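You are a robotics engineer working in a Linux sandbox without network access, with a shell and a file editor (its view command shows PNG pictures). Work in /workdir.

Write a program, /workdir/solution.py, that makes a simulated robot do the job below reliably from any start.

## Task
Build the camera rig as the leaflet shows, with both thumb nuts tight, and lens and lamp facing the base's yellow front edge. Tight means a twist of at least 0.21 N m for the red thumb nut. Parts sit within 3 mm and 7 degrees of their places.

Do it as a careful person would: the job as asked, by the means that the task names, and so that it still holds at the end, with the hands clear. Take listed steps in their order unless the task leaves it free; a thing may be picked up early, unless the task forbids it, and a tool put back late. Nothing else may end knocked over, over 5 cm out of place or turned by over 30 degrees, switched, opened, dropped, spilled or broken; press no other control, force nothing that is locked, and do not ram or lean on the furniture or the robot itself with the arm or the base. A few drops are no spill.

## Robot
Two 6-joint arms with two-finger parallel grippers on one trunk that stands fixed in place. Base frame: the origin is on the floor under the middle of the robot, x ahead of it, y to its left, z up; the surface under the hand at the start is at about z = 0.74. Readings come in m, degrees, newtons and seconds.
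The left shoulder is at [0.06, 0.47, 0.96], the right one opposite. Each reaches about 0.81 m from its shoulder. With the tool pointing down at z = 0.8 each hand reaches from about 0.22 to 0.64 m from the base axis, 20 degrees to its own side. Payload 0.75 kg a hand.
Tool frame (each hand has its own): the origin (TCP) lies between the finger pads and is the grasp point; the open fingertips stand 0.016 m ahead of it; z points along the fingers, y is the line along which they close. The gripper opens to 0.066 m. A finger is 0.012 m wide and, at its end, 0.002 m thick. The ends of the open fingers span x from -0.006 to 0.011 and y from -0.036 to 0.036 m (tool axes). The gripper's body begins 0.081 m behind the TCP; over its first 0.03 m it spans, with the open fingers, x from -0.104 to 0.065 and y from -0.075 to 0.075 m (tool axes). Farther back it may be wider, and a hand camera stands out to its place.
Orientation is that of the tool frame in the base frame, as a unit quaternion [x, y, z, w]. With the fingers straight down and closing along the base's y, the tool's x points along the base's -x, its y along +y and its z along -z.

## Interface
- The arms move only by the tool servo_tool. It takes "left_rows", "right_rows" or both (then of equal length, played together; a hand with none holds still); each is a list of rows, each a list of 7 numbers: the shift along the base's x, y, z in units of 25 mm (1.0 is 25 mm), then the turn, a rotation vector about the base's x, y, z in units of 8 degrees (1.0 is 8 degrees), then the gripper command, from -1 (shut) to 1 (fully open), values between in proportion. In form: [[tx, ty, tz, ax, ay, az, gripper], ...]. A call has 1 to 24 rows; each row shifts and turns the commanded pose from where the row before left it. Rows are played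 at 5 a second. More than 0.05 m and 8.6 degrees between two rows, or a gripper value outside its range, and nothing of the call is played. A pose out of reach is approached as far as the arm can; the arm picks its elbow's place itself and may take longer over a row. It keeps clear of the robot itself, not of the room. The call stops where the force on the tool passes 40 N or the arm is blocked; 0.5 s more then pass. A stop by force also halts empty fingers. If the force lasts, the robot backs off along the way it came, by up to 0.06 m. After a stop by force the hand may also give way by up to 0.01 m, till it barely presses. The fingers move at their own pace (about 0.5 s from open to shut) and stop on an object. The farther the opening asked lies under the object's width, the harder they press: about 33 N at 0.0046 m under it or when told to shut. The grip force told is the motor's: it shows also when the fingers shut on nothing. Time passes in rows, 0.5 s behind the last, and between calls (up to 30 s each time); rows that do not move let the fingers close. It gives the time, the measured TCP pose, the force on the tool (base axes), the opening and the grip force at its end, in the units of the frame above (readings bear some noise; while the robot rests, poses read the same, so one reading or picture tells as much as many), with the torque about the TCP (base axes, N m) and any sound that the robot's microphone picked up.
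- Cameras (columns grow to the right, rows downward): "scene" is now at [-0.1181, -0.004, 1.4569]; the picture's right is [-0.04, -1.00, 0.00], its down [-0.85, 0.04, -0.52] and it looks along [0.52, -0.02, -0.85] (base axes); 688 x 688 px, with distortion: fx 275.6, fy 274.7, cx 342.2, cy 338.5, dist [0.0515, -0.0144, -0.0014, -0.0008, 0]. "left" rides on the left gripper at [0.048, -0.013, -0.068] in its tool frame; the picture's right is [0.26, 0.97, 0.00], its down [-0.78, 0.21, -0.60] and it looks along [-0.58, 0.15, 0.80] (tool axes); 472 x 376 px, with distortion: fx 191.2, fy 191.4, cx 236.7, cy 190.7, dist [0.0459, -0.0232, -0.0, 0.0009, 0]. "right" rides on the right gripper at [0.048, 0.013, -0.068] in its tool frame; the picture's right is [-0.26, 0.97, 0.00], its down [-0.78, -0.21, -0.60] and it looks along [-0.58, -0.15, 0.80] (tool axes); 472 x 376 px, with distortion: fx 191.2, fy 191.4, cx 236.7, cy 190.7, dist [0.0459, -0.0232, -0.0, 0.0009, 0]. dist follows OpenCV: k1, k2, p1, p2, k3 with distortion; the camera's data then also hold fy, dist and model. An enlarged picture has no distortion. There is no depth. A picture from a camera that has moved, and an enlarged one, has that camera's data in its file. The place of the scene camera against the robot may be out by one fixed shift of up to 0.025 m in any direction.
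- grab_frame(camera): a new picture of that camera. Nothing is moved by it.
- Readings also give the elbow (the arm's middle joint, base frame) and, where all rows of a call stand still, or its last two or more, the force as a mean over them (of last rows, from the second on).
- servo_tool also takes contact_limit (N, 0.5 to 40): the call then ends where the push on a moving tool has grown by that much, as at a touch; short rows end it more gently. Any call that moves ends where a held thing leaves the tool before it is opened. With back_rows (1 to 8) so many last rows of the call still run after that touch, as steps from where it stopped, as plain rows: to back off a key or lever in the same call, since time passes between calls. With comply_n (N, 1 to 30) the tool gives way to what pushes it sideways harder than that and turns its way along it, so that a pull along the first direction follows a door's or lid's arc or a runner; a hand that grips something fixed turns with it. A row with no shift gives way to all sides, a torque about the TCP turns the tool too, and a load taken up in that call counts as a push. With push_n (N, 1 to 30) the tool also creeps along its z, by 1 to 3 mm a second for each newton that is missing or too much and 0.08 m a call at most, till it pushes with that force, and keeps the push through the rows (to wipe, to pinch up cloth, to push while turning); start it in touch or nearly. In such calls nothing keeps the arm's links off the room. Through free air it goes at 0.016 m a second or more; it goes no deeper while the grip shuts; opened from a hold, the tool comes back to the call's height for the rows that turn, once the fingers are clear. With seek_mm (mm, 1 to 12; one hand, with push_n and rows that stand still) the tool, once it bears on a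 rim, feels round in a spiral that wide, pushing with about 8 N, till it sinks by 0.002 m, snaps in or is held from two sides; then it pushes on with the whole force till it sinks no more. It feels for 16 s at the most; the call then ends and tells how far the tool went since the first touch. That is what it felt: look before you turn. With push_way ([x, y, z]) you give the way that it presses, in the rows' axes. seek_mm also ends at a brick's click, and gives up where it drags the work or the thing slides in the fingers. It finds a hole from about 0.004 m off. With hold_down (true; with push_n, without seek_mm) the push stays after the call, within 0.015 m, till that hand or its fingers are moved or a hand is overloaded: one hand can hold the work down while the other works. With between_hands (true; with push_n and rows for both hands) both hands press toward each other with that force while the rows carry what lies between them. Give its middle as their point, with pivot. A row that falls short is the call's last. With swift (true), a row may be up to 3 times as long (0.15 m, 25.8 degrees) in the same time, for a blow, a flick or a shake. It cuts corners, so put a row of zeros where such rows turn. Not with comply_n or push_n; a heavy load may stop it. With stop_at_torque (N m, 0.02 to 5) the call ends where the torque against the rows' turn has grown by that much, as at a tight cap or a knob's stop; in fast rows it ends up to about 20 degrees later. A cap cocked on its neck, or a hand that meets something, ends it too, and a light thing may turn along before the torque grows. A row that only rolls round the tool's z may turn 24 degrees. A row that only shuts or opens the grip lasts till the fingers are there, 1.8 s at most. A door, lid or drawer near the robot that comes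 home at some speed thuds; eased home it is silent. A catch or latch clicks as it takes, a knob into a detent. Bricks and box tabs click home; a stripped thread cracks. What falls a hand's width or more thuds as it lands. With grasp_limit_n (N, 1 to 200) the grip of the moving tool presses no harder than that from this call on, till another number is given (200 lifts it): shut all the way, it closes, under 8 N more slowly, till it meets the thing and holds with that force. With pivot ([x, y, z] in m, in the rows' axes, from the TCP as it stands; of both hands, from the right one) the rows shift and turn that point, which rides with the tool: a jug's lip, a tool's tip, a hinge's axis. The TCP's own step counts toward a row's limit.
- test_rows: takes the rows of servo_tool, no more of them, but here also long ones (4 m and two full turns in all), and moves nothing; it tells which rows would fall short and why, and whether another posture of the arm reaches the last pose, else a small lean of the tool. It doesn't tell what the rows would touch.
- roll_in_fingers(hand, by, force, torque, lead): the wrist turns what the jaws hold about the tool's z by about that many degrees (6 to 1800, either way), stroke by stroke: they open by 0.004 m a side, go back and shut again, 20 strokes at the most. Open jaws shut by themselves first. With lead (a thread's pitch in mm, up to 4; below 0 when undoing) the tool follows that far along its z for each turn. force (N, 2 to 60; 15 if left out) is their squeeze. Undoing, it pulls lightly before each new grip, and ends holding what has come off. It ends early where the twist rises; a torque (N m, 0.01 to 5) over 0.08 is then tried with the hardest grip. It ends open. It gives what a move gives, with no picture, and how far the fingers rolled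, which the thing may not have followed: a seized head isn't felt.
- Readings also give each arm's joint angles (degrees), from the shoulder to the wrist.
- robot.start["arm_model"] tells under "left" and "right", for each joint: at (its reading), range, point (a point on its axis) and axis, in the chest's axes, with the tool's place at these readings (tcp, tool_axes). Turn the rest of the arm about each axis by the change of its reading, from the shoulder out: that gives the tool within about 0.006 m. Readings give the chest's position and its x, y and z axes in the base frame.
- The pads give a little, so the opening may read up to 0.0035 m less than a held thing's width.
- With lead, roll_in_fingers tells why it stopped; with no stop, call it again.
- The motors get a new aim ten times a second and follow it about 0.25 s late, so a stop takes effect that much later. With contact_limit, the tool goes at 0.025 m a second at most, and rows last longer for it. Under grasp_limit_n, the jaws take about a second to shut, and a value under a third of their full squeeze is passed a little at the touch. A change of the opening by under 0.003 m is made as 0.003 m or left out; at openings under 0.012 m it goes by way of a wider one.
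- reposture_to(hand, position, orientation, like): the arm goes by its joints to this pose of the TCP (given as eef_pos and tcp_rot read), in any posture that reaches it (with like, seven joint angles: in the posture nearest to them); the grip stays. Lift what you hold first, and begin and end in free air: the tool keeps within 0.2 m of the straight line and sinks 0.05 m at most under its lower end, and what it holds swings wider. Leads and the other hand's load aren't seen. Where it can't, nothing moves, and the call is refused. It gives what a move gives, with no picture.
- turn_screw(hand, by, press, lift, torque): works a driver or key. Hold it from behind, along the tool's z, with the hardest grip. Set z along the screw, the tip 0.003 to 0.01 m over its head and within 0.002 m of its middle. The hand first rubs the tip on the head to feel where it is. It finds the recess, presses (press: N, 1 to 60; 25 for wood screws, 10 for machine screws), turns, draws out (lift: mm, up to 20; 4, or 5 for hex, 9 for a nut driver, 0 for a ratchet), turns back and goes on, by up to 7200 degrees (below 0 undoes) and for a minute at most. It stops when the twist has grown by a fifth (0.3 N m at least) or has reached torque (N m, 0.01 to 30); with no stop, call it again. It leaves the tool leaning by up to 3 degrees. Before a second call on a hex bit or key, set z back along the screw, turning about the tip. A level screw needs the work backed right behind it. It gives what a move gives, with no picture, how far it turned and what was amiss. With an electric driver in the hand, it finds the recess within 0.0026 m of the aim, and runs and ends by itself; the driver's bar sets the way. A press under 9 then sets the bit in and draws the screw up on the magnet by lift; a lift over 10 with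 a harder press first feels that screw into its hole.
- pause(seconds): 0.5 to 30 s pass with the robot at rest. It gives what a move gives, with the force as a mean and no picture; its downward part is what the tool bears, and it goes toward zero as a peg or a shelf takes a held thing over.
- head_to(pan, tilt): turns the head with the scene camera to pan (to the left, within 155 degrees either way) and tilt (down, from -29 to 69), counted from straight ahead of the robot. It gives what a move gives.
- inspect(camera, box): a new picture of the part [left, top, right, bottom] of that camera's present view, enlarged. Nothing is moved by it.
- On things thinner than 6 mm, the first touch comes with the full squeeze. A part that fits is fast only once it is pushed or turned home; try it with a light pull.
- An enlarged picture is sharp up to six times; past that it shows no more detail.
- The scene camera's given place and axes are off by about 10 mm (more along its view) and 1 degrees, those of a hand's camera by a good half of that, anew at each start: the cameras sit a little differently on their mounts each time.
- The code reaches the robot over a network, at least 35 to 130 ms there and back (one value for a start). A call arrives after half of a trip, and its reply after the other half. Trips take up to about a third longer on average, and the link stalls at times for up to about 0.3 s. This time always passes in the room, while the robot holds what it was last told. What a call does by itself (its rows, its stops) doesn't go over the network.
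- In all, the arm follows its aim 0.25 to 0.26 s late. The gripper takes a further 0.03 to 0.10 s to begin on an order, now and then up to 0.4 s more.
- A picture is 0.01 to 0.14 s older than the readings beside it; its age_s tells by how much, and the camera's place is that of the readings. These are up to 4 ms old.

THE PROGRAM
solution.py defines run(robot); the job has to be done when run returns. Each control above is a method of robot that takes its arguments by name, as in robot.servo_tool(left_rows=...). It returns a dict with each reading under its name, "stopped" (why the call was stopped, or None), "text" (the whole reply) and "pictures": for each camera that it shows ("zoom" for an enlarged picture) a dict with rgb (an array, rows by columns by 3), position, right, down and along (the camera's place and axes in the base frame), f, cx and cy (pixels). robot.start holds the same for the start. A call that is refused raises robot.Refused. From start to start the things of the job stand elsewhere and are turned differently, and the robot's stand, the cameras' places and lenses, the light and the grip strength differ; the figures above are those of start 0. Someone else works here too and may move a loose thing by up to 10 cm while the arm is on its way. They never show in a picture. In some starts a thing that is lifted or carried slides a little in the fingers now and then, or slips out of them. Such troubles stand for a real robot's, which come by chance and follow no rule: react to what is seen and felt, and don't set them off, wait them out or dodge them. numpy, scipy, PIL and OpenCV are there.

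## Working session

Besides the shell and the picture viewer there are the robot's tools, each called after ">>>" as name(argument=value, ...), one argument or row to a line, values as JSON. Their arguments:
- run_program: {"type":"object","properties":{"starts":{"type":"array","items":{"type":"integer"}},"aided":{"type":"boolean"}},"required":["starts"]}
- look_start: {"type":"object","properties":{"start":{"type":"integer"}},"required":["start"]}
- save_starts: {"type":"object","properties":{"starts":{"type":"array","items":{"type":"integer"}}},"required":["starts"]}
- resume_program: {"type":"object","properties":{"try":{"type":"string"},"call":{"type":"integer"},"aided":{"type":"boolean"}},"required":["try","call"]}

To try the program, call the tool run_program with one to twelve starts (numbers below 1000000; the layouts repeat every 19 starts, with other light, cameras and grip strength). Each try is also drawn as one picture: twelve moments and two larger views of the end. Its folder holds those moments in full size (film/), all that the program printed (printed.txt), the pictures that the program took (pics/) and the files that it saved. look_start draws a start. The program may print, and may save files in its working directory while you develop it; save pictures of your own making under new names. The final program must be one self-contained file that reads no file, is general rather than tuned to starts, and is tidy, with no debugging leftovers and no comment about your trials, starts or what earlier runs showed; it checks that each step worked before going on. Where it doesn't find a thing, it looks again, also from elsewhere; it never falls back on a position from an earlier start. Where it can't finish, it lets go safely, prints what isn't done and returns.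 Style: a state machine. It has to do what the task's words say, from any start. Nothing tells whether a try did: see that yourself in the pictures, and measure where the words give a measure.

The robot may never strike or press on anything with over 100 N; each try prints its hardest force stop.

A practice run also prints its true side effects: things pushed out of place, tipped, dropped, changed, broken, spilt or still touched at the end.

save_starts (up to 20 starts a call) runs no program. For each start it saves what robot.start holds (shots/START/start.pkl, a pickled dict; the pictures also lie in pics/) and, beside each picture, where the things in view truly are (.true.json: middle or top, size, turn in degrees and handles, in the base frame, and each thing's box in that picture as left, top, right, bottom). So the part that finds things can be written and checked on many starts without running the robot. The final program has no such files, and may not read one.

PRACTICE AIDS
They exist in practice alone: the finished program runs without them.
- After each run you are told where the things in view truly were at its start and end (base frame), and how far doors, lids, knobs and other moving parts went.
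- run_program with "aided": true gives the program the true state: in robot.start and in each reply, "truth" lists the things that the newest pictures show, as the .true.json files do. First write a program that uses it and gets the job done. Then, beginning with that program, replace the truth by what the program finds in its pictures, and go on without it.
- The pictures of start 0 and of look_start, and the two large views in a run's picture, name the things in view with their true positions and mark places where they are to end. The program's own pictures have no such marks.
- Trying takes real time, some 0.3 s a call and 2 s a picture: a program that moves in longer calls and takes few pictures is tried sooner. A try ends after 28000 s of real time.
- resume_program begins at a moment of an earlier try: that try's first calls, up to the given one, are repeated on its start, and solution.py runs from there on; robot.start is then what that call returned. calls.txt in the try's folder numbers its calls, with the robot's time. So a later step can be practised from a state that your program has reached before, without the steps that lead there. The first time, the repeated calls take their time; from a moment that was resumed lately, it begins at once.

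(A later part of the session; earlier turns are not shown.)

```bash
cd /workdir && cat src/50_bench.py src/60_sight.py
```

```text
# ---------------------------------------------------------------- the table and the things on it

PLAINEST_FIRST = (BLUE, GREEN, RED, AMBER, YELLOW, BLACK, WHITE, METAL)


class Part(Body):
    """A thing of the job. It is to end at seat, in its carrier's frame, going the last depth mm inside a fit.

    It is seated once it is taken to be there, and done once that has been checked. A nut stands proud till it is tight.
    """

    def __init__(self, kind, carrier=None, seat=(0, 0, 0), depth=0):
        super().__init__(kind.name, kind.shape)
        self.kind, self.carrier, self.seat, self.depth = kind, carrier, pose(np.array(seat) * MM), depth * MM
        self.found = self.handled = self.seated = self.done = self.tight = False
        self.rest, self.rivals, self.refuted, self.proud = np.eye(4), [], [], 0.0

    @property
    def home(self):
        return self.carrier.pose @ self.seat

    @property
    def spin(self):
        """The turn about the upright that is free in a round part."""
        return rot_z(np.arctan2(self.local[1, 0], self.local[0, 0]) * self.kind.round)

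    def seat_on(self, base):
        return self.seat if self.carrier is base else self.carrier.seat_on(base) @ self.seat

    def lay(self, T):
        """Notes that it lies loose like this: on a level floor, it keeps this height and this lean."""
        self.put(T)
        self.rest, self.seated, self.done = T, False, False

    def sit(self, T):
        self.put(T, self.carrier)
        self.found = self.seated = True

    def relabel(self, twin):
        """Takes the part to lie in a pose that looks the same."""
        self.local, self.rest = self.local @ twin, self.rest @ twin

    def astray(self):
        """How far it is from its seat: the shift and the turn, without the spin of a round part."""
        home = self.home
        if self.kind.round:
            return np.r_[self.pose[:3, 3] - home[:3, 3], np.cross(home[:3, 2], self.pose[:3, 2])]
        return difference(self.pose, home)

    def ruled_out(self):
        """Whether a hand's camera has twice failed to show the part in this pose."""
        return sum(self.kind.apart(self.pose, T) < 0.01 for T in self.refuted) > 1

    def remoteness(self, T):
        """A rough measure of how much is left to do from this pose: to right the part, and to bring it near."""
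        return 10 * angle_between((T @ self.kind.twins)[:, :3, 2], UP).min() + 20 * norm(T[:3, 3] - self.home[:3, 3])

    def in_place(self):
        astray = self.astray()
        return norm(astray[:2]) < 5 * MM and abs(astray[2] - self.proud) < 2.5 * MM and norm(astray[3:]) < 6 * DEG

    def prior(self, slack=1.0):
        if self.seated:
            home = pose(self.seat[:3, 3] + self.proud * UP, self.spin)
            return Prior(self, 0.5 * slack, np.array([0.7, 0.7, 5 if self.kind.round else 0.7]) * slack, home)
        if self.parent is not None:
            return Prior(self, np.array([1.2, 0.5, 1.2]) * slack, np.array([1, 3, 1]) * slack, pivot=PAD)
        turn = difference(self.local, self.rest)[5]
        level = pose(np.r_[self.local[:2, 3], self.rest[2, 3]], rot_z(turn) @ self.rest[:3, :3])
        if not self.kind.large:
            return Prior(self, np.array([2, 2, 0.5]) * slack, np.array([0.6, 0.6, 2]) * slack, level, self.centre)
        return Prior(self, (1.5 * slack, 1.5 * slack, 0.2), (0.05, 0.05, 0.7 * slack), level)

    def wide_prior(self):
        """For a part that may have slid far in the fingers, or may have fallen so that it leans on something."""
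        return self.prior(12) if self.parent else Prior(self, 5, (15, 15, 6), pivot=self.centre)


def level_of(floor):
    return floor.pose[2, 3] + floor.shape.high[2]


class Chart:
    """A map of the table from the scene camera: how far each place is from its edge and from tall things."""

    CORNER, CELL, SIZE = np.array([0.15, -0.85]), 0.004, (200, 370)

    def __init__(self, view, known=None):
        pixels = self.pixels(view, TABLE_Z)
        wood = self._opened(cv2.remap(view.likeness(WOOD), pixels, None, cv2.INTER_LINEAR) > 0.4, 5)
        _, labels, stats, _ = cv2.connectedComponentsWithStats(wood)
        largest = (labels == 1 + stats[1:, cv2.CC_STAT_AREA].argmax()).astype(np.uint8)
        top = cv2.fillConvexPoly(np.zeros_like(wood), cv2.convexHull(cv2.findNonZero(self._opened(largest, 11))), 1)
        tall = np.zeros_like(wood)
        if known:
            hidden = cast(known, view.camera.pose[:3, 3], view.rays(pixels.reshape(-1, 2)))[2].reshape(self.SIZE) >= 0
            tall = self._opened((top > largest) & ~hidden, 17)
        self.from_edge, self.from_tall = self.distances(top), self.distances(1 - tall)

    def points(self, z):
        return np.dstack([self.CORNER + np.dstack(np.indices(self.SIZE)) * self.CELL, np.full(self.SIZE, z)])

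    def pixels(self, view, z):
        return view.project(self.points(z))[0].astype(np.float32)

    def distances(self, inside):
        """How far each cell lies within an area; below zero outside it."""
        return (ndimage.distance_transform_edt(inside) - ndimage.distance_transform_edt(inside == 0)) * self.CELL

    def oblongs(self, view, size):
        """Poses in which a flat box of this half size may lie, the likeliest first: the table shows round its rim, and not within."""
        wood = cv2.remap(view.likeness(WOOD), self.pixels(view, TABLE_Z + size[2] / 2), None, cv2.INTER_LINEAR)
        yaws, around, scores = np.arange(0, np.pi, 5 * DEG), np.dstack(np.mgrid[-52:53, -52:53]) * self.CELL, []
        for yaw in yaws:
            out = (np.abs(around @ rot_z(yaw)[:2, :2]) - size[:2]).max(axis=-1)
            inner, outer = (cv2.filter2D(wood, -1, band / band.sum()) for band in (np.abs(out + 0.014) < 0.008, np.abs(out - 0.011) < 0.008))
            scores.append((1 - inner) * outer * (self.from_edge > 0.04))
        best, turn = np.max(scores, axis=0), yaws[np.argmax(scores, axis=0)]
        for _ in range(20):
            i, j = np.unravel_index(best.argmax(), best.shape)
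            best[max(i - 8, 0):i + 9, max(j - 8, 0):j + 9] = 0
            yield pose(np.r_[self.CORNER + np.array([i, j]) * self.CELL, TABLE_Z], rot_z(turn[i, j]))

    @staticmethod
    def _opened(mask, size):
        return cv2.morphologyEx(mask.astype(np.uint8), cv2.MORPH_OPEN, np.ones((size, size), np.uint8))

    def at(self, grid, points):
        cells = np.round((points[..., :2] - self.CORNER) / self.CELL).astype(int)
        return grid[tuple(np.moveaxis(np.clip(cells, 0, np.array(self.SIZE) - 1), -1, 0))]

    def free(self, points):
        return np.minimum(self.at(self.from_edge, points), self.at(self.from_tall, points))


class Bench:
    """The model of the table: the base, the trays and the parts, in the order of the leaflet."""

    def __init__(self, arms):
        self.arms, self.chart = arms, None
        self.table = Body("table", Shape(block((1400, 3000, 30), (800, 0, -30), WOOD)), pose(TABLE_Z * UP))
        self.base, self.trays = Part(BASE), [Part(TRAY), Part(TRAY)]
        battery = Part(BATTERY, self.base, (0, -32.2, 21), 9)
        self.posts = [Part(POST, self.base, (x, y, z - 20), 20) for x, y, z in POST_HOLES]
        self.bar = Part(BAR, self.base, (0, 30, 95), 24)
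        self.nuts = [Part(NUT, post, (0, 0, 99), 10) for post in self.posts]
        lamp, cradle, mic = (Part(kind, self.bar, (at[0], 0, 2), 12) for kind, at in zip((LAMP, CRADLE, MIC), BAR_HOLES))
        self.parts = [battery, *self.posts, self.bar, *self.nuts, lamp, cradle, mic,
                      Part(FILTER, lamp, (0, -7.7, 24), 44), Part(CAMERA, cradle, (0, 0, 29), 9),
                      Part(WINDSCREEN, mic, (0, 0, 52), 27)]

    @property
    def things(self):
        return [part for part in [self.base] + self.trays + self.parts if part.found]

    @property
    def scene(self):
        return [self.table] + self.things + [body for arm in self.arms.values() for body in arm.bodies]

    @property
    def floors(self):
        return [self.table] + [part for part in self.trays + [self.base] if part.found] + [self.bar] * self.bar.seated

    def floor_under(self, points):
        """The surface under each point, as an index into floors."""
        which = np.zeros(len(points), int)
        for index, floor in enumerate(self.floors[1:], 1):
            local = carry(inv(floor.pose), points)
            which[np.all(np.abs(local[:, :2]) < floor.shape.high[:2], axis=1) & (local[:, 2] > 0)] = index
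        return which

    def sunk(self, part, T):
        """How deep a part in this pose stands in a hole."""
        floor = self.floors[self.floor_under(carry(T, part.shape.centre)[None])[0]]
        return np.clip(level_of(floor) - carry(T, part.shape.corners)[:, 2].min(), 0, part.kind.sunk)

    def overlaps(self, part):
        """Whether the part's core lies inside another thing."""
        core = carry(part.pose, part.shape.centre + 0.5 * (part.kind.skin - part.shape.centre)) + 0.3 * part.kind.sunk * UP
        return any(other.shape.distance(carry(inv(other.pose), core)).min() < -2 * MM for other in self.things
                   if part not in other.lineage() and norm(other.centre - part.centre) < other.shape.radius + part.shape.radius)


class Search:
    """Looks for one part in some views of the table, in every way in which it may stand or lie.

    A large thing is looked for before the camera's height is known, so it takes a piece of the table along as it is fitted.
    """

    def __init__(self, bench, part, views):
        self.was_found, part.found = part.found, False
        self.bench, self.part, self.kind, self.views = bench, part, part.kind, views
        self.scene = bench.scene
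        self.strange = {view: self._strangeness(view) for view in views}
        if self.kind.large:
            self.scene[0] = Body("table", Shape(block((500, 500, 30), (0, 0, -30), WOOD)), parent=part)

    def _strangeness(self, view):
        """For each pixel, how little it looks like the floor that the model has there; zero on known things."""
        small, eye = view.reduced(4), view.camera.pose[:3, 3]
        rays = small.rays(np.dstack(np.meshgrid(*map(np.arange, small.size))).reshape(-1, 2))
        far, _, which = cast(self.scene, eye, rays)
        met = eye + rays * np.minimum(far, 9)[:, None]
        logs, strange = np.log(small.image + 15).reshape(-1, 3), np.zeros(len(rays), np.float32)
        for floor in self.bench.floors:
            here = (which == self.scene.index(floor)) & (met[:, 2] > level_of(floor) - MM) & (self.bench.chart.free(met) > 0.006)
            if here.any():
                change = logs[here] - np.median(logs[here], axis=0)
                light = change.mean(axis=1, keepdims=True)
                strange[here] = np.maximum(ramp(norm(change - light), 0.08, 0.16), ramp(np.abs(light[:, 0] + 0.05), 0.15, 0.3))
        return cv2.resize(strange.reshape(small.size[::-1]), tuple(view.size))

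    def _spots(self):
        """The places at which the part's paints show, the clearest first."""
        radius = self.kind.shape.radius
        grid = np.mgrid[0.2:0.85:0.008, -0.75:0.6:0.008, 0:1].reshape(3, -1).T + (TABLE_Z + 0.03) * UP
        shown = np.zeros(len(grid))
        for view in self.views:
            paints = {self.kind.paint, BLACK} if self.kind.paint in (WHITE, METAL) else {self.kind.paint}
            shows = self.strange[view] * np.max([view.likeness(paint) for paint in paints], axis=0)
            shows = cv2.resize(shows, None, fx=0.25, fy=0.25, interpolation=cv2.INTER_AREA)
            size = radius * view.f / (view.camera.pose[2, 3] - TABLE_Z)
            shows = cv2.GaussianBlur(shows, (0, 0), 0.07 * size, borderType=cv2.BORDER_CONSTANT)
            pixels = view.project(grid)[0]
            seen = view.holds(pixels, 2)
            shown[seen] = np.maximum(shown[seen], shows[tuple((pixels[seen] / 4).astype(int).T[::-1])])
        for _ in range(40):
            if shown.max() > 0.04:
                spot = grid[shown.argmax()]
                shown[norm(grid - spot) < 0.7 * radius] = 0
                yield spot

    def _guesses(self, spot):
        """Slides the part's outline over the picture round a spot; the best places come first."""
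        bench, part, kind, guesses = self.bench, self.part, self.kind, []
        view = best_view(self.views, spot)
        view = view.reduced(1 + (kind.shape.radius * view.f > 14 * view.project(spot)[1]))
        pixel, depth = view.project(spot)
        reach = int(0.8 * kind.shape.radius * view.f / depth) + 3
        for index in np.unique(bench.floor_under(spot + circle(0.06, 8) @ np.eye(2, 3))):
            floor, stances = bench.floors[index], [rest[:2] for rest in kind.rests]
            if floor in bench.trays and kind.sunk:
                stances = stances + [(pose(-kind.sunk * UP), 2 * np.pi / kind.turns)]
            for rest, repeat in stances:
                height = level_of(floor) + carry(rest, kind.shape.centre)[2]
                for yaw in np.linspace(0, repeat, int(repeat / min(0.35, 0.022 / kind.shape.radius)) + 1, endpoint=False):
                    part.put(pose(R=rot_z(yaw)) @ rest)
                    part.put(shifted(part.pose, view.on_level(pixel, height)[0] - part.centre))
                    score, shift, _ = best_slide(Outline(view, [part], [part, floor], 3.0, 70), reach)
                    part.put(shifted(part.pose, view.on_level(pixel + shift, height)[0] - part.centre))
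                    if bench.floor_under(part.centre[None])[0] == index:
                        favour = 1 + 0.1 * (rest[2, 2] > 0.99)
                        guesses.append((score * favour, part.pose, favour))
        return [guess[1:] for guess in sorted(guesses, key=lambda guess: -guess[0])]

    def _batches(self):
        """Poses to try, each with its favour, place by place."""
        if self.kind.large:
            other_way = pose(R=rot_z(np.pi / self.kind.turns))
            return ([(T, 1), (T @ other_way, 1)] for T in self.bench.chart.oblongs(self.views[0], self.kind.shape.high))
        slots = [(tray.pose @ twin @ slot, 1.4) for tray in self.bench.trays if tray.found for twin in TRAY.twins for slot in self.kind.slots]
        shown = [(T, favour) for T, favour in slots if best_view(self.views, T[:3, 3]).shows(T[:3, 3])]
        return itertools.chain([shown], map(self._guesses, self._spots()))

    def _possible(self):
        part = self.part
        return not self.bench.overlaps(part) and not part.ruled_out()

    def worth(self):
        """How well the part, where it is now, explains the picture: by its edges, and by its paints."""
        part, view, scene = self.part, best_view(self.views, self.part.centre), self.scene + [self.part]
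        edges = support([Outline(view, [part], scene, 2.5).match(3)], part)
        corners = view.project(carry(part.pose, part.shape.corners))[0]
        pixels = np.dstack(np.meshgrid(*np.linspace(corners.min(axis=0) - 8, corners.max(axis=0) + 8, 48).T)).reshape(-1, 2)
        pixels = pixels[view.holds(pixels)]
        _, paints, which = cast(scene, view.camera.pose[:3, 3], view.rays(pixels))
        x, y = np.round(pixels).astype(int).T
        mine, strange = which == len(self.scene), self.strange[view][y, x]
        trust = 0.7 if self.kind.paint in (METAL, WHITE) else 0.4
        shares = [(view.likeness(paint)[y, x] * np.maximum(strange, trust))[mine & (paints == paint)] for paint in np.unique(paints[mine])]
        inside = sum(share.mean() * len(share) ** 0.5 for share in shares) / (sum(len(share) ** 0.5 for share in shares) + 1)
        spilt = (view.likeness(self.kind.paint)[y, x] * strange)[~mine].sum() / (mine.sum() + 1)
        return edges * (inside - 0.5 * spilt)

    def refine(self):
        part, view = self.part, best_view(self.views, self.part.centre)
        prior = Prior(part, (20, 20, 25) if self.kind is BASE else (10, 10, 1 + 3 * self.kind.large), (1, 1, 10))
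        Fit([(view, [part], self.scene + [part])], [prior], ((2, 4),) * (1 + self.kind.large) + ((1, 3), (1, 3)), 200)
        return self.worth()

    def _levelled(self, rest):
        """The pose with the height and the lean of rest that shows where the part does now."""
        part, view = self.part, best_view(self.views, self.part.centre)
        centre = view.on_level(view.project(part.centre)[0], carry(rest, part.shape.centre)[2])[0]
        return pose(centre, rot_z(difference(part.pose, rest)[5]) @ rest[:3, :3]) @ pose(-part.shape.centre)

    def run(self):
        """Lays the part at the place that suits the pictures best, and notes other places that nearly do."""
        part = self.part
        results = [(max(1.1 * self.worth(), 0.21) if self.was_found else 0, part.pose)]
        for batch in self._batches():
            tried = 0
            for T, favour in batch:
                part.put(T)
                if tried < 8 and self._possible():
                    tried += 1
                    worth = favour * self.refine()
                    part.put(self._levelled(T))
                    results.append((worth * self._possible(), part.pose))
            results.sort(key=lambda result: -result[0])
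            if results[0][0] > 0.42:
                break
        part.found, part.rivals = results[0][0] > (0.12 if self.kind is TRAY else 0.2), []
        part.lay(results[0][1])
        for worth, T in results[1:]:
            if worth > 0.75 * results[0][0] and all(self.kind.apart(T, other) > 5 * MM for other in [part.pose] + part.rivals):
                part.rivals.append(T)
        return results[0][0]


class Sight:
    """Keeps the model in step with what the cameras show."""

    def __init__(self, cameras, bench):
        self.cameras, self.bench = cameras, bench

    # With the scene camera

    def tiles(self):
        return [self.cameras.close_up(self.cameras.head, np.array([[x, y + side, TABLE_Z + 0.02] for x in (0.22, 0.75) for side in (-0.24, 0.24)]))
                for y in (0.34, -0.03, -0.4)]

    def survey(self, with_parts=True):
        """Looks over the table, and searches for each loose thing that is not where the model has it."""
        bench, whole, tiles = self.bench, self.cameras.whole(self.cameras.head), self.tiles()
        large, first = [bench.base] + bench.trays, not bench.base.found
        head = Prior(whole.camera, (2, 2, 30), (1, 1, 0.1)) if first else Prior(whole.camera, 0.3, 0.03)
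        for part in large:
            if first:
                bench.chart = Chart(whole)
            if not part.found or firmness(self._fit_things(tiles, [part], 4).outlines, part) < 0.3:
                Search(bench, part, [whole]).run()
            if not bench.base.found:
                raise Lost("the base is not in sight")
            for _ in range(2 * first):
                self._fit_things([whole], bench.things, 25, head)
        large = [part for part in large if part.found]
        outlines = self._fit_things(tiles, large, 15, head).outlines
        for part in large:
            if firmness(outlines, part) < 0.5:
                self.recapture([best_view(tiles, part.centre)], part, 24, part.local)
        self._fit_things(tiles, large, 4, head)
        if first:
            bench.chart = Chart(whole, large)
        if with_parts:
            loose = sorted((part for part in bench.parts if not part.seated), key=lambda part: PLAINEST_FIRST.index(part.kind.paint))
            for part in loose:
                part.found = part.found and not part.ruled_out() and Search(bench, part, tiles).refine() > 0.25
            for part in loose:
                if not part.found:
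                    Search(bench, part, tiles).run()

    def doubtful(self):
        """The seated parts that the scene camera does not show in their seats; a part that it does show vouches for its carriers."""
        seated = [part for part in self.bench.parts if part.seated]
        corners = np.concatenate([carry(part.pose, part.shape.corners) for part in seated + [self.bench.base]])
        view = self.cameras.close_up(self.cameras.head, corners)
        fit = self._fit_things([view], [self.bench.base] + seated, 2, Prior(view.camera, 0.3, 0.05))
        shown = [part for part in seated if firmness(fit.outlines, part) > 0.2 and part.in_place()]
        vouched = {body for part in shown for body in part.lineage()}
        return [part for part in seated if part not in vouched and not (part.kind is POST and self.bench.bar in vouched)]

    def _fit_things(self, views, things, slack, *priors):
        scene = self.bench.scene
        return Fit([(view, things, scene) for view in views], [thing.prior(slack) for thing in things] + list(priors), ((2, 4), (1, 4), (1, 3)))

    # With a hand's camera

    def views(self, arm, part=None, goal=None):
        """A part is looked at closely; on the way to its goal it is also watched by the scene camera."""
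        views = [self.cameras.whole(arm.camera)]
        if part is not None and not part.kind.large:
            points = np.concatenate([carry(T, part.shape.corners) for T in (part.pose, part.pose if goal is None else goal)])
            views.append(self.cameras.close_up(arm.camera, points.mean(axis=0) + 1.2 * (points - points.mean(axis=0))))
            if goal is not None:
                views.append(self.cameras.close_up(self.cameras.head, np.r_[points, [self.bench.base.centre]]))
        return views

    def look(self, arm, part, slack=1.0, goal=None):
        """Fits the model to new pictures, and tells whether they show the part where the model then has it."""
        views, expected = self.views(arm, part, goal), part.local
        outlines = self.register(arm, views, part, slack)
        poor = support(outlines, part) < 0.58 or firmness(outlines, part) < 0.42 or part.kind.apart(part.local, expected) > 3 * MM
        if poor or part.rivals:
            self.recapture(views, part, 36 * poor, expected)
            outlines = self.register(arm, views, part, slack, near=True)
        return support(outlines, part) > 0.33 and firmness(outlines, part) > 0.12

    def confirm(self, arm, part, slack=1.0, goal=None):
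        if not self.look(arm, part, slack, goal):
            part.refuted += [part.pose] * (part.parent is None)
            raise Lost(f"the {part.name} is not where it should be")

    def seek(self, arm, part):
        """Searches for a missing part in what the hand's camera shows, and tells how well it was found."""
        views, part.found = self.views(arm), False
        self.register(arm, views)
        return Search(self.bench, part, views).run()

    def in_view(self, view):
        """The things that a view shows large enough to be fitted."""
        things, scene_view = [], view.camera is self.cameras.head
        for thing in self.bench.things:
            pixels, depth = view.project(carry(thing.pose, thing.kind.skin[::7]))
            near = scene_view | (depth > 0.02) & (depth < (0.5 if thing.kind.large else 0.3))
            if np.mean(view.holds(pixels) & near) > 0.1:
                things.append(thing)
        return things

    def register(self, arm, views, part=None, slack=1.0, near=False):
        """Fits the hand and the things before it to the views, coarsely first unless they are near already.

        What the pictures do not bear out is taken back.
        """
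        scene, head = self.bench.scene, self.cameras.head
        shots = [(view, self.in_view(view), scene) for view in views]
        if not shots[0][1]:
            return []
        things = [thing for thing in self.bench.things if any(thing in shot[1] for shot in shots)]
        before = {body: body.local for body in things + [arm.hand, head]}
        priors = [arm.prior()] + [thing.prior(slack if thing is part else 1) for thing in things]
        doubt = np.sqrt(priors[0].covariance.diagonal())
        reach = 3 * (norm(doubt[3:]) + norm(doubt[:3]) / 0.2) / 1.7
        marks = [thing for thing in shots[0][1] if thing is not arm.held]
        if marks and reach > 5 * DEG and not near:
            aim_camera(views[0], marks, scene, arm.hand, reach)
            Fit(shots[:1], priors[:1], ((4, 4), (2, 6), (2, 4)), 120)
        if not near:
            Fit(shots[:1], priors, ((4, 5),) * (slack > 3) + ((2, 4), (1, 4)), 150)
        if views[-1].camera is head and shots[-1][1]:
            priors.append(Prior(head, 1, 0.2))
            Fit(shots[-1:], priors[-1:], ((2, 6),), 120)
        fit = Fit([shot for shot in shots if shot[1]], priors, ((1, 4 if near else 6), (1, 4), (1, 3)), 250)
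        borne = fit.agreement() > 0.35 and (part is None or support(fit.outlines, part) > 0.33)
        for body, local in before.items():
            if not borne or body in things and support(fit.outlines, body) < 0.2:
                body.local = local
        if borne:
            arm.learn(fit.covariance(arm.hand))
        return fit.outlines

    def recapture(self, views, part, count, expected):
        """Tries a part where it was expected, in the poses that the search could not rule out, and in so many others nearby.

        If none of them suits a part that has been handled, it is tried farther off and leaning.
        """
        shots, start, rest = [(view, [part], self.bench.scene) for view in views], part.local, part.rest
        wide, close = (shots[:1], ((4, 5), (2, 4))), (shots[1:] or shots, ((4, 8), (4, 5), (2, 6), (2, 4)))

        def steps(prior, count):
            return enumerate(np.random.default_rng(0).multivariate_normal(np.zeros(6), prior.covariance, count))

        def best_of(trials):
            return max((tried(*trial[1:]) for trial in sorted(trials, key=lambda trial: -trial[0])[:4]), key=lambda trial: trial[0])

        def tried(local, rest, lead_in=None):
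            part.local, part.rest = local, rest
            if lead_in:
                Fit(lead_in[0], [part.wide_prior() if rest is None else part.prior(4)], lead_in[1], 80)
            part.rest = rest = part.local if rest is None else rest
            outlines = Fit(shots, [part.prior(3)], ((1, 5), (1, 3)), 100).outlines
            favour = 0.1 * ramp(part.kind.apart(part.local, expected), 7 * MM, 2 * MM)
            possible = part.parent or not self.bench.overlaps(part)
            return (support(outlines, part) + firmness(outlines, part) + favour if possible else 0), part.local, rest

        near, far = steps(part.prior(4), count), steps(part.wide_prior(), 5 * count)
        found = [tried(start, rest), tried(expected, rest), tried(expected, rest, close)] + [tried(T, T, wide) for T in part.rivals]
        best = best_of(found + [tried(nudged((start, expected)[k % 2], step), rest, close if k % 3 else wide) for k, step in near])
        if count and best[0] < 0.95 and part.handled and not part.seated:
            other = best_of([tried(nudged(start, step), None, close if k % 3 else wide) for k, step in far])
            best = other if other[0] > max(best[0] + 0.2, 1) else best
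        part.local, part.rest = best[1:] if best[0] > 0.7 else (start, rest)
        part.rivals = []
```

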